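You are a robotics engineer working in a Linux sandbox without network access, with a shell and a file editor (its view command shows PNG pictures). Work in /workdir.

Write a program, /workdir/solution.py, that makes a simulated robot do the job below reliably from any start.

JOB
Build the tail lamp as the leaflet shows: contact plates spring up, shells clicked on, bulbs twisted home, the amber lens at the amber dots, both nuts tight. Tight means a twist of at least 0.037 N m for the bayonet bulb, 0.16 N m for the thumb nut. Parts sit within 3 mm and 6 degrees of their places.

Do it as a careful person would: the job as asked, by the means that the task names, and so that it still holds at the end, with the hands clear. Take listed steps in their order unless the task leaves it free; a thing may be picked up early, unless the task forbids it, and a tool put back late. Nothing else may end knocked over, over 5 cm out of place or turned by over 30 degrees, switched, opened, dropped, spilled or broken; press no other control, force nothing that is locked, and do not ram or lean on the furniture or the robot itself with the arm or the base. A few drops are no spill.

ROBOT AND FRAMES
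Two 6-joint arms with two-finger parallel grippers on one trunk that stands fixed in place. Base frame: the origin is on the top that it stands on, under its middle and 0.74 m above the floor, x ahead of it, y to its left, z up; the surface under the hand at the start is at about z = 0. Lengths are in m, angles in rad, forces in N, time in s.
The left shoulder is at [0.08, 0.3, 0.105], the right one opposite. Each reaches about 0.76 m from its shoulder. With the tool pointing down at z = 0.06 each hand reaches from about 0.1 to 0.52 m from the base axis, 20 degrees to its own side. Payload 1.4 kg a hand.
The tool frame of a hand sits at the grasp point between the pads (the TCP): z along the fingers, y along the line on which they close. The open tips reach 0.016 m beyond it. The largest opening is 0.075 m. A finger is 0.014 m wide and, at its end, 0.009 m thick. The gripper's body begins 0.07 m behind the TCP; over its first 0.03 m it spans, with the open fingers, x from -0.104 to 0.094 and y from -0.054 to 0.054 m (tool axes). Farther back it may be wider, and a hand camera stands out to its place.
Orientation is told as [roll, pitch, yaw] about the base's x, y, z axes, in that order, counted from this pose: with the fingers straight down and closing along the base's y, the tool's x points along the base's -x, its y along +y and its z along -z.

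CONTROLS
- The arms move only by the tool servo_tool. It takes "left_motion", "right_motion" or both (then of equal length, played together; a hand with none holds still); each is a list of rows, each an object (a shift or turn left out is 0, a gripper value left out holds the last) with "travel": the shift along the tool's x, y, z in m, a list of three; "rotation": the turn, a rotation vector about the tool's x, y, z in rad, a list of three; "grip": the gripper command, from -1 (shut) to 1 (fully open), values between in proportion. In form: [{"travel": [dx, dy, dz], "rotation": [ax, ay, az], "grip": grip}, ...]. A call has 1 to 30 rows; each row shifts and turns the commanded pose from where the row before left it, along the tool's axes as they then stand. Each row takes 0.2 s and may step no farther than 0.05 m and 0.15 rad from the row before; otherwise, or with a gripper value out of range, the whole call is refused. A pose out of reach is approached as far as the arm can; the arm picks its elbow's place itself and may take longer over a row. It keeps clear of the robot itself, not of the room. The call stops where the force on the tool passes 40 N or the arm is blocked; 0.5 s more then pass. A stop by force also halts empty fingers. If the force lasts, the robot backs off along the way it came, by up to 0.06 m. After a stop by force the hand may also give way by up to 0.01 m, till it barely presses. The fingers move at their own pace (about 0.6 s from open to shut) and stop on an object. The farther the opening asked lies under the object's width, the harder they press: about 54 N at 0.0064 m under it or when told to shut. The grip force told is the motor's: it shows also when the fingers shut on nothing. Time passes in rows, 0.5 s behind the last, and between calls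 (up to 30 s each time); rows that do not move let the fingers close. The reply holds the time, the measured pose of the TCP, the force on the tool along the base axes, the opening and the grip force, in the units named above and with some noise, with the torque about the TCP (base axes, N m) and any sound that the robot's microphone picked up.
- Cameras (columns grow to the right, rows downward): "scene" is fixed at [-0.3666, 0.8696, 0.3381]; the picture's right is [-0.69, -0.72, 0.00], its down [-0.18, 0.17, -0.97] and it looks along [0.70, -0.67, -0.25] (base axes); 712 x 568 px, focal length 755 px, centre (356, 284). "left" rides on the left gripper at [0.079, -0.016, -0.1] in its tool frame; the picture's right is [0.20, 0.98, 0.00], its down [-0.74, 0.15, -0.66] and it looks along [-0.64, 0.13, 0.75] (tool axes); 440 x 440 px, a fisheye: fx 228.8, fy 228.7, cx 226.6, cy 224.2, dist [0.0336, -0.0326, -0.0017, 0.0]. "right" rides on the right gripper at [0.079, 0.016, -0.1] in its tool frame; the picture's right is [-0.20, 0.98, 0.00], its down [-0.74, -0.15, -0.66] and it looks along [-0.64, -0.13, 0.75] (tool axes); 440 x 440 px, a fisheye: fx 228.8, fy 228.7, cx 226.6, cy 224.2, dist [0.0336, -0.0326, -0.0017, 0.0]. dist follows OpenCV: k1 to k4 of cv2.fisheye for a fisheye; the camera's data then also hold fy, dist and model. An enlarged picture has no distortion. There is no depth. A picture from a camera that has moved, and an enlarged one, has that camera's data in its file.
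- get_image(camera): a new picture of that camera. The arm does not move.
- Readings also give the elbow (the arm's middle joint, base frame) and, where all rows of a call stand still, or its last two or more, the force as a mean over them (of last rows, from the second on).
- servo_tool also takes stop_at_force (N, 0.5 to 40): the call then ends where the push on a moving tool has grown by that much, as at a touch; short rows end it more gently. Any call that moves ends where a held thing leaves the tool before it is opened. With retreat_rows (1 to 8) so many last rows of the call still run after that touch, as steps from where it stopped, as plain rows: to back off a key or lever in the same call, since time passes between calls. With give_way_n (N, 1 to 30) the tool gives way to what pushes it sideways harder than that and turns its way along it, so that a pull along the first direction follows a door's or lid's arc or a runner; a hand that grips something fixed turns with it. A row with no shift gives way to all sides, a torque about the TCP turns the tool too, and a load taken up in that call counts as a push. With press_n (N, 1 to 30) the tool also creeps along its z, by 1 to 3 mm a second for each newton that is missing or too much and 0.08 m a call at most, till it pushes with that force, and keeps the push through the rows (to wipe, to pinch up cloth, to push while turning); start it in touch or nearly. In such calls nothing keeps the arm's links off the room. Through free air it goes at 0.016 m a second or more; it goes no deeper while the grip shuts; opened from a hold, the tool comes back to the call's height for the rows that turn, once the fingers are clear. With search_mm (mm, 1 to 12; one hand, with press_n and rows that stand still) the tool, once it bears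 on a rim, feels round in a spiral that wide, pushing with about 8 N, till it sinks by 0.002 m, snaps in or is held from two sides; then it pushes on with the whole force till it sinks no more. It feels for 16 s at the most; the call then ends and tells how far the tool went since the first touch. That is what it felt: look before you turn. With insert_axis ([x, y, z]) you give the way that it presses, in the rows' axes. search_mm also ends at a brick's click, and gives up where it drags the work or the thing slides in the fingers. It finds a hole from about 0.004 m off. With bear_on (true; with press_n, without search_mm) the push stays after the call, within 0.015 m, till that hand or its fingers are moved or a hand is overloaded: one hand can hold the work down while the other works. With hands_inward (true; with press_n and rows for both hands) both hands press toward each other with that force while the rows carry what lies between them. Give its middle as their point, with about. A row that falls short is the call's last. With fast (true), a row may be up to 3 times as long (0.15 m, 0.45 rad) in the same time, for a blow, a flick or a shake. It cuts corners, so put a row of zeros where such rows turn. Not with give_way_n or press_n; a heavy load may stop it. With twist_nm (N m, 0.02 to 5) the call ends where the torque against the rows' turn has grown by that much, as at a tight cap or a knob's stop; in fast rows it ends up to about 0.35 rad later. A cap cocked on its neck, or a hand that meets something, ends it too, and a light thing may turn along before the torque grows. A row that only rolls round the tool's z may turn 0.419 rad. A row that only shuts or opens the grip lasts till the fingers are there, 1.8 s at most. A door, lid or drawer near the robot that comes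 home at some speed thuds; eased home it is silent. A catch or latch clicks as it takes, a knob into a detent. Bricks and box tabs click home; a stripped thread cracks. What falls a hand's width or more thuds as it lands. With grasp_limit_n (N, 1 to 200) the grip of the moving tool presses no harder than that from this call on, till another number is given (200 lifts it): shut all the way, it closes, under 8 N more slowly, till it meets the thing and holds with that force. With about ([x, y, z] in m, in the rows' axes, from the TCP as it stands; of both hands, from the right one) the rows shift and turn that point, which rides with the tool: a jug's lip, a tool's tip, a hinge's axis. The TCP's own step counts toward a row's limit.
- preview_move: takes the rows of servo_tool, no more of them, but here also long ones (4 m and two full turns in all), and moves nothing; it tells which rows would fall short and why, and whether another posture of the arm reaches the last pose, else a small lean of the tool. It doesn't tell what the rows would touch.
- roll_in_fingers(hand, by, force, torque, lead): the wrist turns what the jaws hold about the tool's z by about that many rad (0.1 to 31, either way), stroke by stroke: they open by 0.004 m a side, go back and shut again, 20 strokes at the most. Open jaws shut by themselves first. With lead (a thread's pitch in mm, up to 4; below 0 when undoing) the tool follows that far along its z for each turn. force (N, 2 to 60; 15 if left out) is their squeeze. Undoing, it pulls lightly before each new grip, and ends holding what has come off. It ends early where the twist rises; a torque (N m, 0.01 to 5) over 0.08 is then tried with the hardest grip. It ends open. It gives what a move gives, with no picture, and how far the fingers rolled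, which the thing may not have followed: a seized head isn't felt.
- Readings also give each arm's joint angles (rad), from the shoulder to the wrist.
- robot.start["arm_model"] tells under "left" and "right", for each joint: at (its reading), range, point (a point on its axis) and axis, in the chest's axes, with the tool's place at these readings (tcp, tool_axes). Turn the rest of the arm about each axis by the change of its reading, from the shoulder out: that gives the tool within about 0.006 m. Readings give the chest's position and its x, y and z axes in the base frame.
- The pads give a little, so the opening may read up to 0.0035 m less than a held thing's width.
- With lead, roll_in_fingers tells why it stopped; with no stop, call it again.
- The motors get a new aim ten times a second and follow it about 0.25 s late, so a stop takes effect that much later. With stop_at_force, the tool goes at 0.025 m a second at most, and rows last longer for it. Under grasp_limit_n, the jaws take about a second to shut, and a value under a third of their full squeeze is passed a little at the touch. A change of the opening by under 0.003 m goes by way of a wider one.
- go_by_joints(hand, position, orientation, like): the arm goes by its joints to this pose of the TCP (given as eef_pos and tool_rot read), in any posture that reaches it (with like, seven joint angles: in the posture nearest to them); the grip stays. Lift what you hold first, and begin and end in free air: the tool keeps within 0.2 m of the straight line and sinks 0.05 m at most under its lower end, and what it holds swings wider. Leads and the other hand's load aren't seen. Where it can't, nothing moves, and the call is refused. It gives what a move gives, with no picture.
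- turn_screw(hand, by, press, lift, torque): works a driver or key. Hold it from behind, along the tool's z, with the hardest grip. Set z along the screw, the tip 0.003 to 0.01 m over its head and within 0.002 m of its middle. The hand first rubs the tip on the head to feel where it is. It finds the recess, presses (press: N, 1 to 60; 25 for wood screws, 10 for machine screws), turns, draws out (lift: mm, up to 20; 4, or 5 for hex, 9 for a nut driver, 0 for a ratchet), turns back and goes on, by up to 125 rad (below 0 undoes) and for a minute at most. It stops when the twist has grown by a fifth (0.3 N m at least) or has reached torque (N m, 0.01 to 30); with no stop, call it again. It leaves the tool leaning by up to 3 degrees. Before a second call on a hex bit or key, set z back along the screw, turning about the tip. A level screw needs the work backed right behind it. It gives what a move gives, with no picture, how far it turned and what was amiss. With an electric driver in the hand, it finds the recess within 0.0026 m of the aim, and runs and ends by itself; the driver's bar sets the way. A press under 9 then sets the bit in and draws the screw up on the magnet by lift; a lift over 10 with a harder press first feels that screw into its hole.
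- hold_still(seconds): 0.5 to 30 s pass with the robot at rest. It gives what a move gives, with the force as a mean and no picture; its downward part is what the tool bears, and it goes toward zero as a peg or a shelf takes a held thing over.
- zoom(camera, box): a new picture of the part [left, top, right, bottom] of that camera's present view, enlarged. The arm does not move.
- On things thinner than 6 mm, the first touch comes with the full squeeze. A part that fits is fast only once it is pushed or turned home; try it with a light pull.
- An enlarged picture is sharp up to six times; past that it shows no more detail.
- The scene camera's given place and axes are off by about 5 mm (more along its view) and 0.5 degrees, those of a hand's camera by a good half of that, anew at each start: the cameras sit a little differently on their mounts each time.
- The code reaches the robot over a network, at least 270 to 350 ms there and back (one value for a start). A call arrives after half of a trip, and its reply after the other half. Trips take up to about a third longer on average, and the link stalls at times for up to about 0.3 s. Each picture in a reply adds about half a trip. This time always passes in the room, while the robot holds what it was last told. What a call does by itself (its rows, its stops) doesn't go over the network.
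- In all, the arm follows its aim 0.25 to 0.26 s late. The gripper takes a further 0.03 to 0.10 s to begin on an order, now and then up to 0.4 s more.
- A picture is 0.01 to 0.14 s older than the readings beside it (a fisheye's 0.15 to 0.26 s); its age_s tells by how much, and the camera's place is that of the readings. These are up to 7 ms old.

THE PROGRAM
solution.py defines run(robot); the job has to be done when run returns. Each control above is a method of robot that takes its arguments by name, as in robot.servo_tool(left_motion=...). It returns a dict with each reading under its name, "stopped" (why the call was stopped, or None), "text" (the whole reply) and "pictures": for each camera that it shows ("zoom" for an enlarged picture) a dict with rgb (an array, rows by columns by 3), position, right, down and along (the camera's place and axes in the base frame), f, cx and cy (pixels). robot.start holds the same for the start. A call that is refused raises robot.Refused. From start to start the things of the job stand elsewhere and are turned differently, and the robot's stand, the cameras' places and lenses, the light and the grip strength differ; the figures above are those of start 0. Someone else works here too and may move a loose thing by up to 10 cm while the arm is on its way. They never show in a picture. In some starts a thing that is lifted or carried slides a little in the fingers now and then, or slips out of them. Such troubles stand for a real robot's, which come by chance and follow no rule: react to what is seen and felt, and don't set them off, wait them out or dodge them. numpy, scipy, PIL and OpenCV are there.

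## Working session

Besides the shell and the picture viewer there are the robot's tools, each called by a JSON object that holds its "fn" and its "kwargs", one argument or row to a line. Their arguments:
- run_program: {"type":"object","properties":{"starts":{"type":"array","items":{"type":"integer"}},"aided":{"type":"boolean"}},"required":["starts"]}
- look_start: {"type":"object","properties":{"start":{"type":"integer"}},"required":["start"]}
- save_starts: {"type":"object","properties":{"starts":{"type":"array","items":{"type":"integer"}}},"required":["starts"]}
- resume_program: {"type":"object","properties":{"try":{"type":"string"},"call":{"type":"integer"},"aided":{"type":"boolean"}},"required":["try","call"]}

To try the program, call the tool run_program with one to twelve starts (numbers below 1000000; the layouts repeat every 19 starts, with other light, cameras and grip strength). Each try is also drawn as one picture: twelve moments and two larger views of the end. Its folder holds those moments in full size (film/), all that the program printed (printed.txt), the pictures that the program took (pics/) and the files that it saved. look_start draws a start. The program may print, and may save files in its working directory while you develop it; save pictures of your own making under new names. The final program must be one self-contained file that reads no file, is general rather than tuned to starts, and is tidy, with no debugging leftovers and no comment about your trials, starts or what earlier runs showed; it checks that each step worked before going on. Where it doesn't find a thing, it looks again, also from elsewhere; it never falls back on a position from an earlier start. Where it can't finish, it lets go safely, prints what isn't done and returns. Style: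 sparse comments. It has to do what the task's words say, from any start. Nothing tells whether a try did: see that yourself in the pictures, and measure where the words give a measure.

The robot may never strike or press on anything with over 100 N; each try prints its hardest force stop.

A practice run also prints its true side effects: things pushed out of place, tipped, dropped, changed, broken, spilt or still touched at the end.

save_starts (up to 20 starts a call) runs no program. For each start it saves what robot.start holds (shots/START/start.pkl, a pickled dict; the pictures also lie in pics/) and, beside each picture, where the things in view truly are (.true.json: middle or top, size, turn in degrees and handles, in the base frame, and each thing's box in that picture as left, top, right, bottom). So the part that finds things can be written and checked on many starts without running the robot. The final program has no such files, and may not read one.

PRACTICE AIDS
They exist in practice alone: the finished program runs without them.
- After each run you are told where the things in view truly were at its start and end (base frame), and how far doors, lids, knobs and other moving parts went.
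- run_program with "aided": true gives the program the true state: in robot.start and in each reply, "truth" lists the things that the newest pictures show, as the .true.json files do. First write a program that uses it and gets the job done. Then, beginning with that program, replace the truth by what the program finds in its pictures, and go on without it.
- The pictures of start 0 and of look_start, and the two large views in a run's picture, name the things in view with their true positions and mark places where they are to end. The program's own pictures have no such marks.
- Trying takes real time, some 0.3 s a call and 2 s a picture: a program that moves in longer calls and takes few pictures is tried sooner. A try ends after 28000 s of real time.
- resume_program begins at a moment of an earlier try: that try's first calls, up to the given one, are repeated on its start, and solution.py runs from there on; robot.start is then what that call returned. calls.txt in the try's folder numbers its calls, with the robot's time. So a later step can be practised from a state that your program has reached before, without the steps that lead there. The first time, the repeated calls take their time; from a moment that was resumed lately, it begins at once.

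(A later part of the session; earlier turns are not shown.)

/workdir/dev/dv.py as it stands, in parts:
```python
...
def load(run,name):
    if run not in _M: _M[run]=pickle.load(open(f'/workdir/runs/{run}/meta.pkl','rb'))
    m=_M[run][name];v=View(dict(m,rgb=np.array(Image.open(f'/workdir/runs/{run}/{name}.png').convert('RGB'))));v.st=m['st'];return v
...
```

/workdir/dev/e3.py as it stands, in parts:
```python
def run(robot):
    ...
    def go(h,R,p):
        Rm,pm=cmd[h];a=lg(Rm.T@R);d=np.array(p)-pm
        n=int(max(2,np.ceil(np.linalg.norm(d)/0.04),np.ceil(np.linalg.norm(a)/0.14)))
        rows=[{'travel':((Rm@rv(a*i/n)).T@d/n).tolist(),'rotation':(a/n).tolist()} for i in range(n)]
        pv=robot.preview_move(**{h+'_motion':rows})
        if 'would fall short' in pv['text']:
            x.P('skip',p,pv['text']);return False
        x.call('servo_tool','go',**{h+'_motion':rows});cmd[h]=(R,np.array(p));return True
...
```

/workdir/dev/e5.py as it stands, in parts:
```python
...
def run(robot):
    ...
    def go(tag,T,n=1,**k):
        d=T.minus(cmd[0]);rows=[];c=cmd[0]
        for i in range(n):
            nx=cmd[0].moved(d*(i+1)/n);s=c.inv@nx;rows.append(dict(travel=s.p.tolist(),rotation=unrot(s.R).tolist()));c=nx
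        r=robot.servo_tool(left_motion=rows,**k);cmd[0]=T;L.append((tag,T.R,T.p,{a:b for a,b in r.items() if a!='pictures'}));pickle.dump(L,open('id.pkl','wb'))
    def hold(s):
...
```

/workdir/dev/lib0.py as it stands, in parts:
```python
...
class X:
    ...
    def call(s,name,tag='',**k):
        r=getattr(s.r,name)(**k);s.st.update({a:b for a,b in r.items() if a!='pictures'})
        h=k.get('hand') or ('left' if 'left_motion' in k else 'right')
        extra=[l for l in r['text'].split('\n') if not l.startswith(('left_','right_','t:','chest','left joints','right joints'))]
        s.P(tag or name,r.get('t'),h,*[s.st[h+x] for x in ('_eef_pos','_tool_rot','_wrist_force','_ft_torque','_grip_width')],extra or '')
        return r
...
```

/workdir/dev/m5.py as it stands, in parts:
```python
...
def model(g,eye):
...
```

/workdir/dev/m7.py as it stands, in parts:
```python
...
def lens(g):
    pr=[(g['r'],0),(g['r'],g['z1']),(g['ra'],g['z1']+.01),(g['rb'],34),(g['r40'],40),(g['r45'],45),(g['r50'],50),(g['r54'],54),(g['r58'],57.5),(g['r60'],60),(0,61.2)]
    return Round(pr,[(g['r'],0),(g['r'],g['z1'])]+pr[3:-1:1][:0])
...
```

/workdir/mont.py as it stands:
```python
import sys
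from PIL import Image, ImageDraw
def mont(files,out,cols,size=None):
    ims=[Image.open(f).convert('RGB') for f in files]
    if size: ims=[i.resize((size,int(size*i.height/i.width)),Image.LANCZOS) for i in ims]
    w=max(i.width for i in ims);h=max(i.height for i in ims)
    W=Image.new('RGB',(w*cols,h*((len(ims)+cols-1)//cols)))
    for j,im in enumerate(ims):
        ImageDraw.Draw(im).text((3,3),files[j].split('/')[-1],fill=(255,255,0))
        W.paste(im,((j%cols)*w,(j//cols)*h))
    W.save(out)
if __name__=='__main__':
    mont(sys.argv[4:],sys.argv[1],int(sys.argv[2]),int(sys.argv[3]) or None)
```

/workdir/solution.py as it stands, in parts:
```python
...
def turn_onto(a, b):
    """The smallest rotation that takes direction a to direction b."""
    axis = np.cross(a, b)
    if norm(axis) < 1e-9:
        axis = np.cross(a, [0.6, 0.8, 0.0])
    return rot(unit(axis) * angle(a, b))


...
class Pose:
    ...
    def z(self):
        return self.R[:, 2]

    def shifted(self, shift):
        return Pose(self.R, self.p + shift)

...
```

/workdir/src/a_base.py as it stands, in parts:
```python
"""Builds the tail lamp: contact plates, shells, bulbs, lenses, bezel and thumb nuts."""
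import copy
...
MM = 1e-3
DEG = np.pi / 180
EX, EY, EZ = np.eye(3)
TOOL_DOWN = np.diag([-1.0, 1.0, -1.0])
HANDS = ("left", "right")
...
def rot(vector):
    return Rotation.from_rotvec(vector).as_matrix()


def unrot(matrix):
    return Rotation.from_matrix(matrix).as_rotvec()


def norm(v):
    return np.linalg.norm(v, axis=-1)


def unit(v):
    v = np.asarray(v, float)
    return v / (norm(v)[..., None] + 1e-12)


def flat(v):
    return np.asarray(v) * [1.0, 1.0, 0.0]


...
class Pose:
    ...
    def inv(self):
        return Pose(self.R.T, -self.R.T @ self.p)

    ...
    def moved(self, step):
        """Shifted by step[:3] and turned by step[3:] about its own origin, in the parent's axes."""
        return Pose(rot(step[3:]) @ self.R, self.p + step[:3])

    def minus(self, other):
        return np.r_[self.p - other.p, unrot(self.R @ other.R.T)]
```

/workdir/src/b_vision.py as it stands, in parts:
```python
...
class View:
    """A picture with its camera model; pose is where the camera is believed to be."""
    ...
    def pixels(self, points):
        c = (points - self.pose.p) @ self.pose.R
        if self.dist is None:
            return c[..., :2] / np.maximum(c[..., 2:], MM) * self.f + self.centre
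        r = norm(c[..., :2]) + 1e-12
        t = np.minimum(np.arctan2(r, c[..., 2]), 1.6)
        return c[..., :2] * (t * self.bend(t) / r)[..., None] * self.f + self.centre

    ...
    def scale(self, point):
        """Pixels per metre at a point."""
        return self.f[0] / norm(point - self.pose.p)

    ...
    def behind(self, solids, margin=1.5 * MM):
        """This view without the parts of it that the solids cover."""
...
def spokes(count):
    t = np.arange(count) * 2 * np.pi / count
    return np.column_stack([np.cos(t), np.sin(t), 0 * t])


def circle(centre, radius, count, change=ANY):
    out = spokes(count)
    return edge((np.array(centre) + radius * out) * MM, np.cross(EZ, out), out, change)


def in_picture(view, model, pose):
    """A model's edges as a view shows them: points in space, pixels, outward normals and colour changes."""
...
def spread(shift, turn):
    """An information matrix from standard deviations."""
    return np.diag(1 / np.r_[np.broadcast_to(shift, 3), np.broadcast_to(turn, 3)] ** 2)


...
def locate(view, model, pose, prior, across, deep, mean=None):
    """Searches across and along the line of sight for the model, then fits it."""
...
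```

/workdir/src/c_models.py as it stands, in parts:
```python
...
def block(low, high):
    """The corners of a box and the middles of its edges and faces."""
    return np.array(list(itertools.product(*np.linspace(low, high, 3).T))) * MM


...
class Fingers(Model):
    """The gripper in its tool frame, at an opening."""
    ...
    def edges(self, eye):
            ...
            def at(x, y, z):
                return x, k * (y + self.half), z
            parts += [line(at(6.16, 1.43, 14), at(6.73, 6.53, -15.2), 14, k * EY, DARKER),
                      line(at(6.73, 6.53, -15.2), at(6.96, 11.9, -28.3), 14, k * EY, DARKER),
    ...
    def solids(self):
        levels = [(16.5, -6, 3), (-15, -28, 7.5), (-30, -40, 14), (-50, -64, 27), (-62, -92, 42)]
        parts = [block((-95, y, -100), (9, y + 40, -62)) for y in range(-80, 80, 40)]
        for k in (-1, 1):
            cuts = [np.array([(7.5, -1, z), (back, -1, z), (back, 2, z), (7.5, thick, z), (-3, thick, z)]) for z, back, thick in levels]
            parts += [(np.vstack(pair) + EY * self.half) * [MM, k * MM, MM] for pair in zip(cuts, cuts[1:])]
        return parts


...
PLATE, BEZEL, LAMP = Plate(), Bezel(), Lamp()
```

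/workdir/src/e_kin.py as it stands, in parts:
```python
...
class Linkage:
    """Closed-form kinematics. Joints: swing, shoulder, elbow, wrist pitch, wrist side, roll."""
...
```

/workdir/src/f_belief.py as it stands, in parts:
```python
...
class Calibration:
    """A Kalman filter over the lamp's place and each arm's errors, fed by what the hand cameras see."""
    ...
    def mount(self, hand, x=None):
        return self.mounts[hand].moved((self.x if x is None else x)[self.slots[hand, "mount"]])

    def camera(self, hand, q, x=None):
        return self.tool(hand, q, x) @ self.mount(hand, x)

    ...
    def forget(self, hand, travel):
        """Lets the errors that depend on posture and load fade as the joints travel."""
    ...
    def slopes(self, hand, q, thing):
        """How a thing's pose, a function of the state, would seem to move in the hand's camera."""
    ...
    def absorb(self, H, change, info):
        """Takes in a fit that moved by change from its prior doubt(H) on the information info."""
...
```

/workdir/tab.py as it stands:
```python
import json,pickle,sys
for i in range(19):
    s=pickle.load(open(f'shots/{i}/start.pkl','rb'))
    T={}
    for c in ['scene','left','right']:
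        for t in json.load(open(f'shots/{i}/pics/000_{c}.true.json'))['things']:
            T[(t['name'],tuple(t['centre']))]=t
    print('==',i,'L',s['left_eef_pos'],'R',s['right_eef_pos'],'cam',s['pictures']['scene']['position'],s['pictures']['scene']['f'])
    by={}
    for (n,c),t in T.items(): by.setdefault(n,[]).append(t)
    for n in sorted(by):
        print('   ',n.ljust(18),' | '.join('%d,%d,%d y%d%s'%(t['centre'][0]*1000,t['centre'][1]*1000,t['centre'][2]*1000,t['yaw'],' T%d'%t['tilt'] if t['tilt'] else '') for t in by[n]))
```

```bash
cd /workdir && python3 - <<'E'
p='src/c_models.py';s=open(p).read()
s=s.replace("return x, k * (y + self.half), z\n","return x + 0.2, k * (y + self.half), z + 2.5\n")
s=s.replace("levels = [(16.5, -6, 3),","levels = [(18.5, -6, 3),")
open(p,'w').write(s)
E
cat > src/g_arm.py <<'E'
# ---------------------------------------------------------------- one arm

class Failed(Exception):
    """A step that did not work out."""


def hull(opening):
    """Points on the fingers, the gripper's body and its camera, in the tool frame."""
    finger = [(7, 0, 16), (-7, 0, 16), (7, 9, 16), (-7, 9, 16), (7, 9, 2), (-15, 5, 2), (7, 10, -14), (-27, 4, -14),
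              (7, 14, -30), (-39, 4, -30), (-15, 10, -30), (7, 26, -50), (-55, 4, -45), (-25, 16, -48),
              (7, 40, -62), (-90, 4, -62), (-45, 24, -62)]
    side = np.vstack([np.array(finger) * MM + EY * opening / 2,
                      block((-100, 0, -100), (9, 54, -70)), block((60, 0, -130), (100, 22, -102))])
    return np.vstack([side, side * [1, -1, 1]])


def between(a, b, count):
    step = b.minus(a)
    return [a.moved(step * (i + 1) / count) for i in range(count)]


def read_pose(reply, hand):
    return Pose(Rotation.from_euler("xyz", reply[hand + "_tool_rot"]).as_matrix() @ TOOL_DOWN, reply[hand + "_eef_pos"])


class Arm:
    """Moves and looks in true coordinates. read and aim are the tool's pose as the motors tell it and are told it."""

    def __init__(self, cell, hand, start):
        self.cell, self.hand, self.belief = cell, hand, cell.belief
        self.link = self.belief.links[hand]
        self.read = self.aim = read_pose(start, hand)
        self.q = self.link.joints(self.read.R, self.read.p)
        self.lens = View(start["pictures"][hand])
        self.held = self.grasp = None
        self.update(start)

    def update(self, reply):
        if self.hand + "_eef_pos" in reply:
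            self.opening, self.force = reply[self.hand + "_grip_width"], np.array(reply[self.hand + "_wrist_force"])
            self.is_at(read_pose(reply, self.hand))

    def is_at(self, read):
        q = self.link.joints(read.R, read.p)
        if np.isfinite(q).all():
            if np.abs(q - self.q).max() > 0.1 * DEG:
                self.belief.forget(self.hand, np.abs(q - self.q))
            self.read, self.q = read, q

    @property
    def tool(self):
        return self.belief.tool(self.hand, self.q)

    def joints(self, R, p):
        return self.belief.joints(self.hand, R, p)

    def as_read(self, pose):
        q = self.joints(pose.R, pose.p)
        if not np.isfinite(q).all():
            raise Failed("a pose is out of reach")
        return self.link.pose(q)

    def body(self):
        """Points on the gripper and on what it holds, in the tool frame."""
        load = [self.grasp(solid) for solid in self.held.model.solids()] if self.held else []
        return np.vstack([hull(self.opening)] + [points[::3] for points in load])

    # Moving

    def play(self, aims, grip=None, **options):
        """Commands a series of poses as read; returns the last reply."""
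        rows = []
        for a, b in zip([self.aim] + aims, aims):
            step = a.inv @ b
            count = int(max(norm(step.p) / 0.049, norm(unrot(step.R)) / 0.148)) + 1
            parts = [a] + between(a, b, count)
            steps = [c.inv @ d for c, d in zip(parts, parts[1:])]
            rows += [{"travel": s.p.tolist(), "rotation": unrot(s.R).tolist()} for s in steps]
        if grip is not None:
            rows[0]["grip"] = float(np.clip(2 * grip / OPENING - 1, -1, 1))
        for i in range(0, len(rows), 30):
            reply = self.cell.call("servo_tool", **{self.hand + "_motion": rows[i:i + 30]}, **options)
            if reply["stopped"] or "out of reach" in reply["text"] or "press_n" in options:
                self.aim = self.read
                return reply
        self.aim = aims[-1]
        return reply

    def grip(self, opening, **options):
        self.play([self.aim], opening, **options)

    def line(self, goal, step=0.02, **options):
        """Straight to a pose, keeping the lead that the command has on the tool."""
        change = self.as_read(goal).minus(self.read)
        count = int(max(norm(change[:3]) / step, norm(change[3:]) / (4 * step))) + 1
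        return self.play(between(self.aim, self.aim.moved(change), count), **options)

    def settle(self, goal, within=0.7 * MM, tries=4):
        for _ in range(tries):
            error = goal.minus(self.tool)
            if norm(error[:3]) < within and norm(error[3:]) < within / 0.06:
                break
            if self.line(goal)["stopped"]:
                raise Failed("the hand was stopped")

    def raised(self, pose, height, body):
        """Joints that hold the body above a height over this pose, leaning outward as far as the wrist needs."""
        across = np.cross(EZ, unit(flat(pose.p - self.link.base)))
        R = rot(-across * np.arange(0, 75, 1.5)[:, None] * DEG) @ pose.R
        lowest = (R[:, 2] @ body.T).min(1) + pose.p[2]
        q = self.joints(R, pose.p + EZ * np.maximum(height - lowest, 0)[:, None])
        margin = self.link.margin(q)
        return q[np.argmax(np.minimum(margin, 2 * DEG))]

    def route(self, goal, height, body):
        def climb(pose):
            lowest = pose(body)[:, 2].min()
            return [self.raised(pose, h, body) for h in np.r_[np.arange(lowest, height, 0.012), height]]
        up, down = climb(self.tool), climb(goal)
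        count = int(np.abs(down[-1] - up[-1]).max() / (3 * DEG)) + 2
        over = [self.raised(self.belief.tool(self.hand, q), height, body) for q in np.linspace(up[-1], down[-1], count)]
        return np.array(up + over + down[::-1])

    def travel(self, goal, grip=None):
        """Up, over and down to a pose, at the least height that clears everything."""
        body, room = self.body(), self.cell.room(self.held)
        routes = []
        for height in (0.075, 0.1, 0.13, 0.17, 0.22):
            path = self.route(goal, height, body)
            if np.isfinite(path).all():
                gaps = room.gaps(np.array([self.belief.tool(self.hand, q)(body) for q in path])).min(1)
                routes.append((min(gaps.min() - min(gaps[0], gaps[-1], 0.015), -2 * MM), -height, path))
                if routes[-1][0] >= -2 * MM:
                    break
        if not routes:
            raise Failed("no way to a pose")
        self.follow(max(routes, key=lambda r: r[:2])[2], grip)

    def follow(self, path, grip=None):
        poses = [self.link.pose(q) for q in path]
        steps = np.array([b.minus(a) for a, b in zip(poses, poses[1:])])
        pace = 0.03 if self.held else 0.04
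        rows = np.r_[0, np.cumsum(np.maximum(norm(steps[:, :3]) / pace, norm(steps[:, 3:]) / 0.135) + 1e-6)]
        count = int(rows[-1]) + 3
        marks = np.cumsum(np.minimum(np.minimum(np.arange(count), np.arange(count)[::-1]) + 1, 2))
        at = marks / marks[-1] * rows[-1]
        aims = [self.link.pose(q) for q in np.column_stack([np.interp(at, rows, joint) for joint in path.T])]
        if self.play(aims, grip)["stopped"]:
            raise Failed("the hand was stopped on its way")
        self.aim = self.aim.moved(0.3 * self.read.minus(self.aim))

    # Looking

    def view(self, picture):
        view = View(picture)
        self.is_at(view.told @ self.belief.mounts[self.hand].inv)
        view.q, view.hand, view.opening = self.q, self.hand, self.opening
        view.pose = self.belief.camera(self.hand, self.q)
        return view

    def look(self):
        return self.view(self.cell.call("get_image", camera=self.hand)["pictures"][self.hand])

    def zoom(self, points, margin=8 * MM):
        self.lens.pose = self.belief.camera(self.hand, self.q)
        u = self.lens.pixels(points)
        half = max(np.ptp(u, axis=0).max() / 2 + margin * self.lens.scale(points.mean(0)), self.lens.size[0] / 12)
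        half = min(half, self.lens.size.min() / 2)
        middle = np.clip((u.min(0) + u.max(0)) / 2, half, self.lens.size - half)
        box = np.round(np.r_[middle - half, middle + half]).astype(int).tolist()
        return self.view(self.cell.call("zoom", camera=self.hand, box=box)["pictures"]["zoom"])

    def unblocked(self, view, but=None):
        """A view from where the camera is now believed to be, without the gripper and the things other than but."""
        tool = self.belief.tool(self.hand, view.q)
        view.pose = tool @ self.belief.mount(self.hand)
        solids = [tool(solid) for solid in Fingers(view.opening).solids()]
        for thing in self.cell.things:
            pose = tool @ self.grasp if thing is self.held else thing.pose
            if thing is not but and (but is None or norm(pose.p - view.pose.p) < norm(but.pose.p - view.pose.p) - 0.02):
                solids += [pose(solid) for solid in thing.model.solids()]
        return view.behind(solids)

    def calibrate(self, view, model, thing, least):
        """Fits a thing whose pose follows from the filter's state, and lets the filter learn from it."""
        H = self.belief.slopes(self.hand, view.q, thing)
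        pose, doubt = thing(self.belief.x), self.belief.doubt(H)
        across = min(3.5 * np.sqrt(np.diag(doubt)[:3].max()), 0.04)
        fit = locate(view, model, pose, np.linalg.inv(doubt), max(across, 4 * MM), 0)
        good = fit.share > 0.55 and fit.count > least
        if good:
            self.belief.absorb(H, fit.pose.minus(pose), fit.info)
        return good

    def sight_lamp(self, view=None):
        return self.calibrate(self.unblocked(view or self.look()), LAMP, self.belief.lamp, 50)

    def sight_fingers(self, view):
        view.pose = self.belief.camera(self.hand, view.q)
        return self.calibrate(view, Fingers(view.opening), lambda x: self.belief.tool(self.hand, view.q, x), 70)


E
sed -i 's/^HANDS = .*/HANDS = ("left", "right")\nOPENING = 0.075/' src/a_base.py
python3 - <<'E'
import pickle,numpy as np
np.set_printoptions(precision=3,suppress=True)
s=pickle.load(open('/workdir/shots/8/start.pkl','rb'));print([k for k in s]);print(s['text'][:1500])
E
grep -v "^go\|^grip" runs/004_start8/log.txt | head; grep -h "reach\|body" runs/*/log.txt runs/*/printed.txt | cut -c1-500 | head -8
```

```text
['stopped', 'text', 't', 'left_eef_pos', 'left_tool_rot', 'left_wrist_force', 'left_ft_torque', 'left_grip_width', 'left_gripper_force', 'left_joint angles', 'left_elbow', 'right_eef_pos', 'right_tool_rot', 'right_wrist_force', 'right_ft_torque', 'right_grip_width', 'right_gripper_force', 'right_joint angles', 'right_elbow', 'chest position', 'chest axes', 'pictures', 'arm_model']
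t: 0.0
left_eef_pos: [0.3999, 0.2965, 0.1365]
left_tool_rot: [-0.011, -0.008, 0.009]
left_wrist_force: [-1.1, 0.3, -1.0]
left_ft_torque: [0.0, -0.03, -0.02]
left_grip_width: 0.075
left_gripper_force: 0.1
left_joint angles: [0.003, 0.435, 0.0, 1.246, 1.452, 1.56, 0.012]
left_elbow: [0.19, 0.2988, 0.3449]
right_eef_pos: [0.3995, -0.2966, 0.1307]
right_tool_rot: [0.009, -0.007, -0.007]
right_wrist_force: [-0.5, 0.7, -0.4]
right_ft_torque: [-0.01, 0.01, -0.02]
right_grip_width: 0.075
right_gripper_force: 0.0
right_joint angles: [0.003, 0.435, 0.0, 1.271, 1.429, 1.562, 0.01]
right_elbow: [0.1934, -0.2985, 0.3493]
chest position: [0.0001, -0.0001, 0.105]
chest axes: [[1.0, 0.0, 0.0], [0.0, 1.0, 0.0], [0.0, 0.0, 1.0]]
go 15.3 left [0.1837, 0.296, 0.0771] [-0.009, 0.031, -0.007] [2.1, 0.6, 1.3] [-0.03, 0.04, -0.04] 0.075 ["left hand out of reach, approached as far as the arm can: row 2 (row 2: the arm would meet the robot's body; short by 0.029 m and 0.0 rad)"]
go 47.8 left [0.3853, 0.0437, 0.1157] [-0.003, -0.064, -0.667] [-6.7, 5.4, -2.4] [-0.07, 0.0, -0.06] 0.075 ['left hand out of reach, approached as far as the arm can: row 2 (row 2: joint 4 at its end (1 is at the shoulder); short by 0.009 m and 0.052 rad)']
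left hand would fall short: row 1 (row 1: joint 4 at its end (1 is at the shoulder); short by 0.292 m and 0.0 rad; no clear posture reaches the last pose from here)
```

```bash
cd /workdir && cat > src/d_kinds.py <<'E'
# ---------------------------------------------------------------- how each part is held

# pose: the tool in the part's frame; spins: how many turns about the part's axis give the same grasp.
Grasp = namedtuple("Grasp", "pose width spins cost")


def grasp(contact, lean, depth, width, spins=24, turn=0, cost=0.0):
    """Closes along the part's y turned by turn, leaning about that line, the contact depth beyond the TCP."""
    R = rot(EZ * turn * DEG) @ rot(-EY * lean * DEG) @ TOOL_DOWN
    return Grasp(Pose(R, (np.array(contact) - R[:, 2] * depth) * MM), width * MM, spins, cost + (lean / 30) ** 2)


LEANS = (0, 10, -10, 20, -20, 30, -30, 38, -38)

# squeeze: N; rest: height of the seat in the lamp; entry: height at which the part's foot comes to the seat's rim.
Kind = namedtuple("Kind", "name model grasps squeeze rest entry")

CONTACT = Kind("contact plate", PLATE,
               [grasp((-3, 0, 12.5 + abs(a) / 14), a, 9, 0.7, 1, t) for a in LEANS for t in (0, 180)], 200, 19, 22.5)
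SOCKET = Kind("socket shell", SHELL, [grasp((0, 0, 15 + abs(a) / 15), a, 9, 38) for a in LEANS], 200, 16, 33)
LIGHT = Kind("bulb", BULB, [grasp((0, 0, 27), a, 7, 19) for a in LEANS], 20, 32, 50)
AMBER, RED, WHITE = (Kind(name + " lens", LENS, [grasp((0, 0, 25), a, 4, 45.5) for a in LEANS], 25, 16, 70)
                     for name in ("amber", "red", "white"))
FRAME = Kind("bezel", BEZEL, [grasp((0, y, 2.5), a, 11, 58, 2, 90, (y / 50) ** 2) for a in LEANS for y in (0, 33, -33, 66, -66)],
             200, 23, 78)
THUMB = Kind("thumb nut", NUT, [grasp((0, 0, 10.5 + abs(a) / 15), a, 10, 23.6) for a in LEANS], 200, 28, 37)


class Thing:
    def __init__(self, kind, pose):
        self.kind, self.model, self.pose = kind, kind.model, pose
        self.seat = None

    @property
    def middle(self):
        return self.pose(self.model.middle)

    @property
    def points(self):
        return self.pose(np.vstack(self.model.solids()))


E
cat > src/h_plan.py <<'E'
# ---------------------------------------------------------------- planning

class Room:
    """Distances to all that stands on the table, from a map of heights."""
    CELL, LEVEL, CORNER, SHAPE = 3 * MM, 5 * MM, np.array([-0.15, -0.96]), (640, 320)

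    def __init__(self, heights):
        layers, blocked, above = [], None, np.float32(1)
        for level in np.arange(0, 0.15, self.LEVEL):
            free = np.uint8(heights <= level + MM)
            if blocked is None or (free != blocked).any():
                blocked, distance = free, cv2.distanceTransform(free, cv2.DIST_L2, 5) * self.CELL
            above = np.minimum(distance, above + self.LEVEL)
            layers.append(above)
        self.field = np.array(layers) - self.CELL / 2

    @classmethod
    def cells(cls, points):
        return (points[..., :2] - cls.CORNER) / cls.CELL

    @classmethod
    def add(cls, heights, corners):
        mask = np.zeros(cls.SHAPE, np.uint8)
        cv2.fillConvexPoly(mask, cv2.convexHull(np.int32(np.round(cls.cells(corners) * 8))), 1, shift=3)
        np.maximum(heights, corners[:, 2].max(), out=heights, where=mask > 0)

    def gaps(self, points):
        i = np.clip(np.nan_to_num(np.round(self.cells(points))), 0, np.array(self.SHAPE[::-1]) - 1).astype(int)
        k = np.clip(np.nan_to_num(points[..., 2]) / self.LEVEL, 0, len(self.field) - 1).astype(int)
        return self.field[k, i[..., 1], i[..., 0]]


def spun(pose, count):
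    return [pose @ Pose(rot(EZ * 2 * np.pi * i / count)) for i in range(count)]


def strain(arm, room, tools, opening, lift):
    """The cost of tool poses that are reached from lift above: infinite where out of reach or in something's way."""
    R, p = np.array([t.R for t in tools]), np.array([t.p for t in tools])
    low, high = arm.joints(R, p), arm.joints(R, p + EZ * lift)
    margin = np.minimum(arm.link.margin(low), arm.link.margin(high))
    corners = hull(opening)
    points = corners @ R.transpose(0, 2, 1) + p[:, None]
    tips = corners[:, 2] > 0
    gap = np.minimum(room.gaps(points) - 2 * MM * ~tips, np.where(tips, 1, points[..., 2] - 3 * MM)).min(1)
    fine = (margin > 2 * DEG) & (gap > 1 * MM) & (points[:, tips, 2].min(1) > 0)
    cost = 3 * np.exp(-np.maximum(margin, 0) / (4 * DEG)) + 4 * np.exp(-gap / (4 * MM)) + 0.05 * np.nan_to_num(low[:, 5]) ** 2
    return np.where(fine, cost, np.inf)


# grasp.pose is the very tool pose in the part's frame; goal is the part's pose when it is let go.
Move = namedtuple("Move", "cost arm grasp goal opening")


def picks(arm, room, pose, grasp):
    """The cheapest way to take a part that lies at pose with one of a grasp's spins: cost, grasp and opening."""
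    tools = [spin @ grasp.pose for spin in spun(pose, grasp.spins)]
    options = []
    for slack, extra in ((24 * MM, 0), (12 * MM, 0.7)):
        opening = min(grasp.width + slack, OPENING)
        costs = strain(arm, room, tools, opening, 0.02) + extra
        best = np.argmin(costs)
        options.append((costs[best] + grasp.cost, grasp._replace(pose=pose.inv @ tools[best]), opening))
    return min(options, key=lambda option: option[0])


def best_move(arm, room, thing, goals, lift, grasps=None):
    moves = [Move(np.inf, arm, None, None, 0)]
    for grasp in grasps or thing.kind.grasps:
        cost, grasp, opening = picks(arm, room, thing.pose, grasp)
        if cost < min(move.cost for move in moves):
            costs = strain(arm, room, [goal @ grasp.pose for goal in goals], min(grasp.width + 10 * MM, OPENING), lift)
            moves.append(Move(cost + costs.min(), arm, grasp, goals[np.argmin(costs)], opening))
    return min(moves, key=lambda move: move.cost)


E
cat > src/i_cell.py <<'E'
# ---------------------------------------------------------------- the robot and its table

def in_axes(R, info):
    B = np.kron(np.eye(2), R)
    return B @ info @ B.T


class Cell:
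    def __init__(self, robot):
        start = robot.start
        links = {hand: Linkage(start["arm_model"][hand], np.array(start["chest position"])) for hand in HANDS}
        mounts = {hand: read_pose(start, hand).inv @ View(start["pictures"][hand]).told for hand in HANDS}
        self.robot, self.belief, self.things, self.sounds = robot, Calibration(links, mounts), [], ""
        self.arms = [Arm(self, hand, start) for hand in HANDS]
        self.fixtures = np.zeros(Room.SHAPE, np.float32)
        for centre, radius in [(np.zeros(3), 0.075)] + [(link.base, 0.06) for link in links.values()]:
            Room.add(self.fixtures, centre + spokes(16) * radius + EZ)

    def call(self, name, **arguments):
        reply = getattr(self.robot, name)(**arguments)
        for arm in self.arms:
            arm.update(reply)
        return reply

    def room(self, without=None):
        heights, lamp = self.fixtures.copy(), self.belief.lamp()
        solids = [lamp(block((-52, -165, 0), (52, 165, 16)))] + [lamp(block((-3, y - 3, 0), (3, y + 3, 37))) for y in STUDS]
        for thing in self.things:
            if thing is not without:
                solids += [thing.points]
        for corners in solids:
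            Room.add(heights, corners)
        return Room(heights)

    def seat(self, kind, y):
        return self.belief.lamp() @ Pose(p=np.array([0, y, kind.rest]) * MM)

    def viewpoint(self, arm, target, distance):
        """A pose from which the hand's camera has a clear view of a point."""
        room, out = self.room(arm.held), unit(flat(target - arm.link.base))
        tools, costs = [], []
        for turn, lean in itertools.product(range(-90, 91, 30), range(0, 61, 10)):
            R = rot(EZ * np.arctan2(out[1], out[0])) @ rot(-EY * lean * DEG) @ rot(EZ * turn * DEG) @ TOOL_DOWN
            for ahead in (0.0, 0.4):
                tools.append(Pose(R, target - R @ unit([0.15 - ahead, 0, 1]) * distance))
                costs.append((lean / 30) ** 2 + (turn / 90) ** 2 + ahead + 100 * max(0.07 - tools[-1].p[2], 0))
        costs = costs + strain(arm, room, tools, OPENING, 0)
        return tools[np.argmin(costs)] if np.isfinite(costs.min()) else None

    def park(self, arm):
        side = np.sign(arm.link.base[1])
        arm.travel(self.belief.tool(arm.hand, np.radians([70 * side, -10, 100, 70, 0, 0])), OPENING)


E
cat > dev/rec.py <<'E'
# ---- development recorder
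import pickle, time, os
from PIL import Image
np.set_printoptions(linewidth=200,suppress=True,precision=1)
LOG=open('log.txt','w');N=[0];SC=np.array([MM]*3+[DEG]*3)
def P(*a): print(N[0],*a,file=LOG,flush=True)
_call=Cell.call
def _c(self,name,**k):
    r=_call(self,name,**k);N[0]+=1
    if name not in('get_image','zoom'):
        h=k.get('hand') or ('left' if 'left_motion' in k else 'right');a=self.arms[HANDS.index(h)]
        extra=[l for l in r['text'].split('\n') if l and not l.startswith(('left_','right_','t:','chest','left joint','right joint'))]
        opt={x:y for x,y in k.items() if not x.endswith('motion') and x!='hand'}
        if name!='preview_move': P(' ',name[:5],h[0],len(k.get(h+'_motion',[])),'t%.0f'%r['t'],a.tool.p*1000,'F',np.round(a.force).astype(int),'w%.1f'%(a.opening*1000),opt or '',r['stopped'] or '',extra or '')
    return r
Cell.call=_c
def _draw(v,model,pose,text):
    k=440/v.size.max();im=cv2.resize((255*(v.rgb/255)**.7*(1-.3*v.hidden[...,None])).astype('uint8'),None,fx=k,fy=k)
    for u in in_picture(v,model,pose)[1]: cv2.circle(im,tuple(np.round(((u+.5)*k-.5)*16).astype(int).tolist()),8,(255,0,255),-1,cv2.LINE_AA,4)
    cv2.putText(im,text,(3,14),0,.45,(255,255,0),1,cv2.LINE_AA);return im
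_locate=locate
def locate(view,model,pose,prior,across,deep,mean=None):
    f=_locate(view,model,pose,prior,across,deep,mean);name={id(SHELL):'shell',id(LENS):'lens',id(BULB):'bulb',id(NUT):'nut'}.get(id(model),type(model).__name__)
    P('   fit',name,'%.2f'%f.share,f.count,f.pose.p*1000,'d',f.pose.minus(pose)/SC)
    os.makedirs('fit',exist_ok=True);Image.fromarray(_draw(view,model,f.pose,'%d %s %.2f'%(N[0],name,f.share))).save('fit/%03d_%s.jpg'%(N[0],name),quality=88)
    pickle.dump((view.pose.R,view.pose.p,f.pose.R,f.pose.p,pose.R,pose.p,np.packbits(view.hidden),prior,across,deep),open('fit/%03d_%s.pkl'%(N[0],name),'wb'))
    return f
KINDS={'bulb contact plate':CONTACT,'socket shell':SOCKET,'bayonet bulb':LIGHT,'amber lens':AMBER,'red lens':RED,'white lens':WHITE,'bezel':FRAME,'thumb nut':THUMB}
def checkpoint(cell,name):
    b=cell.belief;T=lambda p:p and (p.R,p.p)
    d=dict(n=N[0],x=b.x,P=b.P,start=cell.start0,things=[(t.kind.name,T(t.pose),t.seat) for t in cell.things],fix=cell.fixtures,
           arms=[(T(a.aim),T(a.read),a.q,a.opening,a.held and cell.things.index(a.held),T(a.grasp)) for a in cell.arms])
    pickle.dump(d,open('ck_%s.pkl'%name,'wb'));P('== checkpoint',name)
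def restore(robot,path):
    d=pickle.load(open('/workdir/runs/'+path,'rb'));now=robot.start
    class R: start=d['start']
    cell=Cell(R);cell.robot=robot;cell.start0=d['start'];cell.belief.x,cell.belief.P=d['x'],d['P'];N[0]=d['n'];cell.fixtures=d['fix'];K={k.name:k for k in KINDS.values()}
    for n,p,s in d['things']: cell.things.append(Thing(K[n],Pose(*p)));cell.things[-1].seat=s
    for a,(aim,read,q,o,h,g) in zip(cell.arms,d['arms']):
        a.aim,a.read,a.q,a.opening=Pose(*aim),Pose(*read),q,o;a.held=None if h is None else cell.things[h];a.grasp=g and Pose(*g)
    return cell
def from_truth(robot):
    import json,glob
    cell=Cell(robot);cell.start0={k:v for k,v in robot.start.items()};st=int(os.environ.get('ST',START))%19;seen=[]
    for f in glob.glob(f'/workdir/shots/{st}/pics/*.true.json'):
        for t in json.load(open(f))['things']:
            c=np.array(t['centre'])
            if any(n==t['name'] and norm(c-x)<.01 for n,x in seen): continue
            seen.append((t['name'],c))
            if t['name']=='tail lamp back': cell.belief.x[:2]=c[:2]
            if t['name'] in KINDS:
                k=KINDS[t['name']];yaw=t['yaw']+(90 if k is FRAME else 0);th=Thing(k,Pose(rot(EZ*yaw*DEG),[c[0],c[1],max(t['foot_top_z'][0],0)]));th.tilt=t['tilt'];cell.things.append(th)
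    cell.belief.P[:3,:3]=np.diag([.005,.005,.01])**2
    return cell
E
python3 - <<'E'
import json,glob,numpy as np
for st in range(19):
    T={}
    for f in glob.glob(f'/workdir/shots/{st}/pics/*.true.json'):
        for t in json.load(open(f))['things']: T[t['name'],tuple(t['centre'])]=t
    L=[t['centre'][:2] for t in T.values() if t['name']=='tail lamp back'];n=lambda s:sum(s in t['name'] and 'carton' not in t['name'] for t in T.values())
    B=[t['centre'][:2]+[t['yaw']] for t in T.values() if t['name']=='bezel']
    print(st,L,B,[n(s) for s in('contact','shell','bayonet','lens','nut')],[(t['name'][:12],t['tilt'],t['centre'][2]) for t in T.values() if t['tilt']>3 or ('contact' in t['name'] and t['centre'][2]>.009)])
E
```

```text
0 [] [[0.477, -0.223, -88.0]] [3, 3, 3, 3, 2] [('bulb contact', 146, 0.005)]
1 [] [[0.476, -0.098, -93.0]] [3, 3, 3, 3, 2] [('bulb contact', 0, 0.025), ('bulb contact', 23, 0.011)]
2 [] [[0.479, -0.64, -96.0]] [3, 3, 3, 3, 2] [('bulb contact', 0, 0.025)]
3 [] [[0.39, -0.119, -90.0]] [3, 3, 3, 3, 2] []
4 [] [[0.434, -0.07, -92.0]] [3, 3, 3, 3, 2] [('bulb contact', 22, 0.021)]
5 [] [[0.476, -0.149, -91.0]] [3, 3, 3, 3, 2] [('bulb contact', 0, 0.025), ('bulb contact', 146, 0.005)]
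6 [] [[0.41, -0.123, -77.0]] [3, 3, 3, 3, 2] []
7 [] [[0.42, -0.577, -96.0]] [3, 3, 3, 3, 2] []
8 [] [[0.486, -0.251, -88.0]] [3, 3, 3, 3, 2] [('bulb contact', 133, 0.008)]
9 [] [[0.465, -0.411, -75.0]] [3, 3, 2, 3, 2] [('bulb contact', 28, 0.012), ('bulb contact', 29, 0.012)]
10 [] [[0.434, -0.237, -100.0]] [3, 3, 3, 3, 2] [('bulb contact', 25, 0.012), ('bulb contact', 0, 0.017)]
11 [] [[0.468, -0.595, -94.0]] [3, 3, 3, 3, 2] [('bulb contact', 0, 0.017)]
12 [[0.36, -0.2]] [[0.493, -0.535, -90.0]] [3, 3, 3, 3, 2] []
13 [[0.36, -0.3]] [[0.431, -0.652, -89.0]] [3, 3, 3, 3, 2] []
14 [[0.36, -0.2]] [[0.449, -0.548, -92.0]] [3, 3, 2, 3, 2] []
15 [] [[0.429, -0.258, -93.0]] [3, 3, 3, 3, 2] [('bulb contact', 0, 0.025)]
16 [] [[0.485, -0.095, -90.0]] [3, 3, 3, 3, 2] [('bulb contact', 30, 0.022)]
17 [] [[0.418, -0.094, -93.0]] [3, 3, 3, 3, 2] [('bayonet bulb', 85, 0.009)]
18 [] [[0.485, -0.495, -90.0]] [3, 3, 3, 3, 2] [('bulb contact', 88, 0.013)]
```

```bash
cd /workdir && cat > src/k_job.py <<'E'
# ---------------------------------------------------------------- handling parts

def sight_thing(arm, thing, across):
    """Looks closely at a thing that lies where it is believed, give or take across, and corrects its pose."""
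    view = arm.unblocked(arm.zoom(thing.points, across + 4 * MM), thing)
    doubt = arm.belief.doubt(arm.belief.slopes(arm.hand, view.q, lambda x: thing.pose))
    doubt += np.diag([across, across, 1 * MM, 0.5 * DEG, 0.5 * DEG, 1 * DEG if isinstance(thing.model, Round) else 8 * DEG]) ** 2
    fit = locate(view, thing.model, thing.pose, np.linalg.inv(doubt), across, 2 * np.sqrt(doubt[2, 2]))
    if fit.share > 0.45:
        thing.pose = fit.pose
    return fit.share > 0.45


def sight_held(arm, across=4 * MM):
    """Measures how the held thing sits in the fingers."""
    thing = arm.held
    thing.pose = arm.tool @ arm.grasp
    view = arm.zoom(thing.points, across + 4 * MM)
    view, tool = arm.unblocked(view, thing), arm.belief.tool(arm.hand, view.q)
    prior = in_axes(tool.R, spread([across, 1 * MM, across], [2 * DEG, 5 * DEG, 2 * DEG]))
    fit = locate(view, thing.model, tool @ arm.grasp, prior, across, across)
    if fit.share > 0.4:
        arm.grasp, thing.pose = tool.inv @ fit.pose, fit.pose
    return fit.share > 0.4


def above(arm, tool, height):
    """The pose over a tool pose at which the hand and its load are at a height."""
    return arm.belief.tool(arm.hand, arm.raised(tool, height, arm.body()))


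def take(thing, move):
    arm = move.arm
    arm.travel(above(arm, thing.pose @ move.grasp.pose, thing.points[:, 2].max() + 0.02), move.opening)
    if not sight_thing(arm, thing, 12 * MM):
        raise Failed(f"the {thing.kind.name} is not where it was")
    tool = thing.pose @ move.grasp.pose
    arm.line(tool.shifted(EZ * 8 * MM))
    sight_thing(arm, thing, 3 * MM)
    tool = thing.pose @ move.grasp.pose
    arm.line(tool.shifted(EZ * 2 * MM), 4 * MM)
    arm.settle(tool, 1.2 * MM, 3)
    arm.grip(0, grasp_limit_n=thing.kind.squeeze)
    arm.held, arm.grasp = thing, move.grasp.pose.inv
    arm.line(arm.tool.shifted(EZ * 0.02), 8 * MM)
    if not sight_held(arm):
        raise Failed(f"the {thing.kind.name} is not in the hand")


def align(arm, seat, height):
    """The tool pose that holds the part upright over its seat, turned as it is now."""
    now = arm.tool @ arm.grasp
    R = seat.R if arm.held.kind is FRAME and seat.R[:, 1] @ now.R[:, 1] > 0 else turn_onto(now.z, seat.z) @ now.R
    if arm.held.kind is FRAME and seat.R[:, 1] @ now.R[:, 1] < 0:
        R = seat.R @ rot(EZ * np.pi)
    return Pose(R, seat.p + EZ * height) @ arm.grasp.inv


E
cat > dev/x1.py <<'E'
START=12
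def off(arm,y,tag):
    d=(arm.tool@arm.grasp);s=arm.cell.seat(arm.held.kind,y);P('>>',tag,'off',(d.p-s.p)*1000,'tilt',d.z[:2]/DEG,'grasp',arm.grasp.p*1000)
def put(cell,thing,y,deep=3):
    kind=thing.kind;room=cell.room(thing);rise=(kind.entry-kind.rest)*MM
    move=min((best_move(a,room,thing,spun(cell.seat(kind,y),24),rise+.005) for a in cell.arms),key=lambda m:m.cost);arm=move.arm
    P('move',kind.name,move.cost,arm.hand,move.opening,unrot(move.grasp.pose.R@TOOL_DOWN)/DEG)
    for a in cell.arms:
        if a is not arm and abs(a.q[0])<1: cell.park(a)
    take(thing,move)
    arm.travel(above(arm,move.goal@arm.grasp.inv,kind.entry*MM+.012))
    for h in (rise+.008,rise+.002):
        arm.sight_lamp();sight_held(arm);off(arm,y,'look')
        arm.settle(align(arm,cell.seat(kind,y),h),(1.5 if h>rise+.005 else .6)*MM)
    arm.sight_lamp();sight_held(arm);off(arm,y,'last')
    arm.settle(align(arm,cell.seat(kind,y),h),.6*MM);checkpoint(cell,'over_%s_%d'%(kind.name.split()[-1],y))
    arm.line(align(arm,cell.seat(kind,y),-deep*MM),2*MM,stop_at_force=14);off(arm,y,'down')
    arm.sight_lamp();sight_held(arm);off(arm,y,'downlook')
    return arm
def release(arm,y):
    thing=arm.held;thing.pose=arm.tool@arm.grasp;thing.seat=y;arm.grip(arm.opening+.012);arm.held=None
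    arm.line(above(arm,arm.tool,thing.points[:,2].max()+.02),.01);arm.sight_lamp();sight_thing(arm,thing,4*MM)
    P('>> left at',(thing.pose.p-arm.cell.seat(thing.kind,y).p)*1000,thing.pose.z[:2]/DEG)
def run(robot):
    cell=from_truth(robot);cell.belief.x[:2]=[.36,-.2]
    for arm in cell.arms: arm.sight_fingers(arm.view(robot.start['pictures'][arm.hand]))
    for arm in cell.arms:
        for y,d in((0,.16),(.1,.1),(-.1,.1)):
            v=cell.viewpoint(arm,cell.belief.lamp()(EY*y),d)
            if v: arm.travel(v);arm.sight_lamp()
        cell.park(arm)
    checkpoint(cell,'calibrated')
    T=sorted([t for t in cell.things if t.kind is CONTACT],key=lambda t:t.pose.p[1])
    for t,y in zip(T[:2],(0,66)):
        release(put(cell,t,y),y);checkpoint(cell,'plate%d'%y)
E
cat > mk.sh <<'E'
#!/bin/sh
cd /workdir; cat src/[a-y]_*.py dev/rec.py "$@" > solution.py; python3 -m py_compile solution.py
E
chmod +x mk.sh; ./mk.sh dev/x1.py; python3 tab.py | grep -A10 "^== 12"
```

```text
== 12 L [0.3998, 0.2967, 0.1301] R [0.3993, -0.2966, 0.1311] cam [-0.5142  0.5871  0.9483] 780.3
    amber lens         478,-62,31 y63
    bayonet bulb       224,-294,19 y-67 | 236,-445,24 y94 | 76,-471,19 y151
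    bezel              493,-535,17 y-90
    bulb contact plate 310,156,7 y-74 | 204,115,7 y-71 | 247,-59,7 y132
    red lens           491,249,31 y111
    socket shell       372,262,17 y43 | 372,146,17 y67 | 378,35,17 y118
    tail lamp back     360,-200,22 y-90
    thumb nut          404,-409,8 y-3 | 313,-481,8 y-180
    white lens         459,30,31 y-15
== 13 L [0.3999, 0.2966, 0.1148] R [0.3995, -0.2961, 0.1308] cam [-0.1439 -0.2175  1.1601] 638.5
```

{"fn": "run_program", "kwargs": {
  "starts": [12]
}}

```text
start 12: the program crashed; ended at 51 s after 25 calls; force stops 0; side effects: none; picture: runs/009_start12/film.png
truly, at the start (base frame, m): bulb contact plate middle [0.31, 0.156, 0.007], turned -74.0 degrees; bulb contact plate middle [0.204, 0.115, 0.007], turned -71.0 degrees; bulb contact plate middle [0.247, -0.059, 0.007], turned 132.0 degrees; amber lens middle [0.478, -0.062, 0.031], turned 63.0 degrees; red lens middle [0.491, 0.249, 0.031], turned 111.0 degrees; white lens middle [0.459, 0.03, 0.031], turned -15.0 degrees; bezel middle [0.493, -0.535, 0.017], turned -90.0 degrees; socket shell middle [0.372, 0.262, 0.017], turned 43.0 degrees; bayonet bulb middle [0.224, -0.294, 0.019], turned -67.0 degrees; socket shell middle [0.372, 0.146, 0.017], turned 67.0 degrees; bayonet bulb middle [0.236, -0.445, 0.024], turned 94.0 degrees; socket shell middle [0.378, 0.035, 0.017], turned 118.0 degrees; bayonet bulb middle [0.076, -0.471, 0.019], turned 151.0 degrees; thumb nut middle [0.404, -0.409, 0.008], turned -3.0 degrees; thumb nut middle [0.313, -0.481, 0.008], turned -180.0 degrees; tail lamp back middle [0.36, -0.2, 0.022], turned -90.0 degrees
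truly, at the end (base frame, m): bulb contact plate middle [0.31, 0.156, 0.007], turned -74.0 degrees; bulb contact plate middle [0.204, 0.115, 0.007], turned -71.0 degrees; bulb contact plate middle [0.249, -0.058, 0.007], turned 132.0 degrees; amber lens middle [0.478, -0.062, 0.031], turned 63.0 degrees; red lens middle [0.491, 0.249, 0.031], turned 111.0 degrees; white lens middle [0.459, 0.03, 0.031], turned -15.0 degrees; bezel middle [0.493, -0.535, 0.017], turned -90.0 degrees; socket shell middle [0.372, 0.262, 0.017], turned 43.0 degrees; bayonet bulb middle [0.224, -0.294, 0.019], turned -67.0 degrees; socket shell middle [0.372, 0.146, 0.017], turned 67.0 degrees; bayonet bulb middle [0.236, -0.445, 0.024], turned 94.0 degrees; socket shell middle [0.378, 0.035, 0.017], turned 118.0 degrees; bayonet bulb middle [0.076, -0.471, 0.019], turned 151.0 degrees; thumb nut middle [0.404, -0.409, 0.008], turned -3.0 degrees; thumb nut middle [0.313, -0.481, 0.008], turned -180.0 degrees; plate board middle [0.193, -0.026, 0.009], turned -68.0 degrees
Traceback (most recent call last):
  File "solution.py", line 1169, in run
    release(put(cell,t,y),y);checkpoint(cell,'plate%d'%y)
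            ~~~^^^^^^^^^^
  File "solution.py", line 1144, in put
    take(thing,move)
    ~~~~^^^^^^^^^^^^
  File "solution.py", line 1069, in take
    raise Failed(f"the {thing.kind.name} is not in the hand")
<run_path>.Failed: the contact plate is not in the hand
```

```bash
cd /workdir && cat runs/009_start12/log.txt | cut -c1-220; python3 mont.py /tmp/a.png 4 400 $(ls runs/009_start12/fit/*.jpg | tail -8)
```

```text
0    fit Fingers 0.88 99 [399.5 293.3 131.8] d [-0.3 -3.4  1.7 -0.   0.  -0. ]
0    fit Fingers 0.99 111 [ 402.2 -296.6  126.5] d [ 2.9 -0.  -4.6 -0.   0.1  0.1]
1   servo l 13 t4 [ 300.1 -103.   113.2] F [-4  6 -3] w74.9   
2    fit Lamp 0.90 280 [ 367.4 -190.3   -9.2] d [ 7.4  9.7 -9.2  2.1  1.4 -2.3]
3   servo l 4 t7 [357.4 -88.7  99.9] F [-6  8 -2] w74.9   
4    fit Lamp 0.92 258 [ 362.5 -203.    -1. ] d [-3.4 -0.3 -1.   0.4  0.3 -0.4]
5   servo l 7 t11 [ 335.4 -240.4   72.5] F [-1  1  2] w74.9   
6    fit Lamp 0.64 122 [ 366.8 -206.     2.8] d [-0.8 -2.2  2.8 -0.7 -0.3  0.1]
7   servo l 30 t19 [160.  560.2 122.2] F [1 4 2] w74.9   
8   servo r 5 t21 [ 361.1 -203.4  158.9] F [5 2 3] w74.8   
9    fit Lamp 0.91 320 [ 365.6 -196.3   -0.7] d [-1.9  5.9 -0.7 -0.1  0.2  3.2]
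10   servo r 6 t25 [ 365.  -104.3   99.7] F [-4 -2 -1] w74.8   
11    fit Lamp 0.93 259 [ 366.3 -198.3   -1.5] d [-1.7  3.7 -1.5  0.5 -0.3 -0. ]
12   servo r 8 t28 [ 383.8 -304.1   97. ] F [2 0 1] w74.8   
13    fit Lamp 0.94 264 [ 359.1 -208.6   -0.6] d [-6.  -3.9 -0.6 -0.2  0.3  0.3]
14   servo r 12 t33 [ 145.6 -543.8  124. ] F [ 2 -4  3] w74.8   
14 == checkpoint calibrated
14 move contact plate 1.7586721193275467 right 0.0247 [0. 0. 0.]
15   servo r 30 t40 [248.7 -67.4  51.3] F [0 0 2] w24.3   
16    fit Plate 0.73 119 [246.5 -59.2   2. ] d [-0.5 -0.2  2.   1.3  0.2 -0.2]
17   servo r 2 t42 [248.9 -62.4  32.2] F [ 0 -1  5] w24.3   
18    fit Plate 0.66 94 [246.  -60.6   3. ] d [-0.4 -1.4  1.1  0.1  0.3 -0.3]
19   servo r 2 t44 [249.7 -64.   30.5] F [-2  3 18] w24.3   
20   servo r 1 t46 [248.4 -66.   27. ] F [-4  2 27] w24.3   
21   servo r 1 t47 [249.  -66.   25.5] F [-6  0 28] w24.3   
22   servo r 1 t48 [249.1 -66.1  25. ] F [-5 -1 29] w24.3   
23   servo r 1 t49 [250.5 -65.8  25.1] F [-2  0 30] w0.0 {'grasp_limit_n': 200}  
24   servo r 3 t51 [250.  -54.4  33.8] F [-2 -3 -1] w0.0   
25    fit Plate 0.20 21 [247.6 -53.3  11.8] d [ 2.2 -2.2 -1.  -0.4  0.4 -0.4]
```

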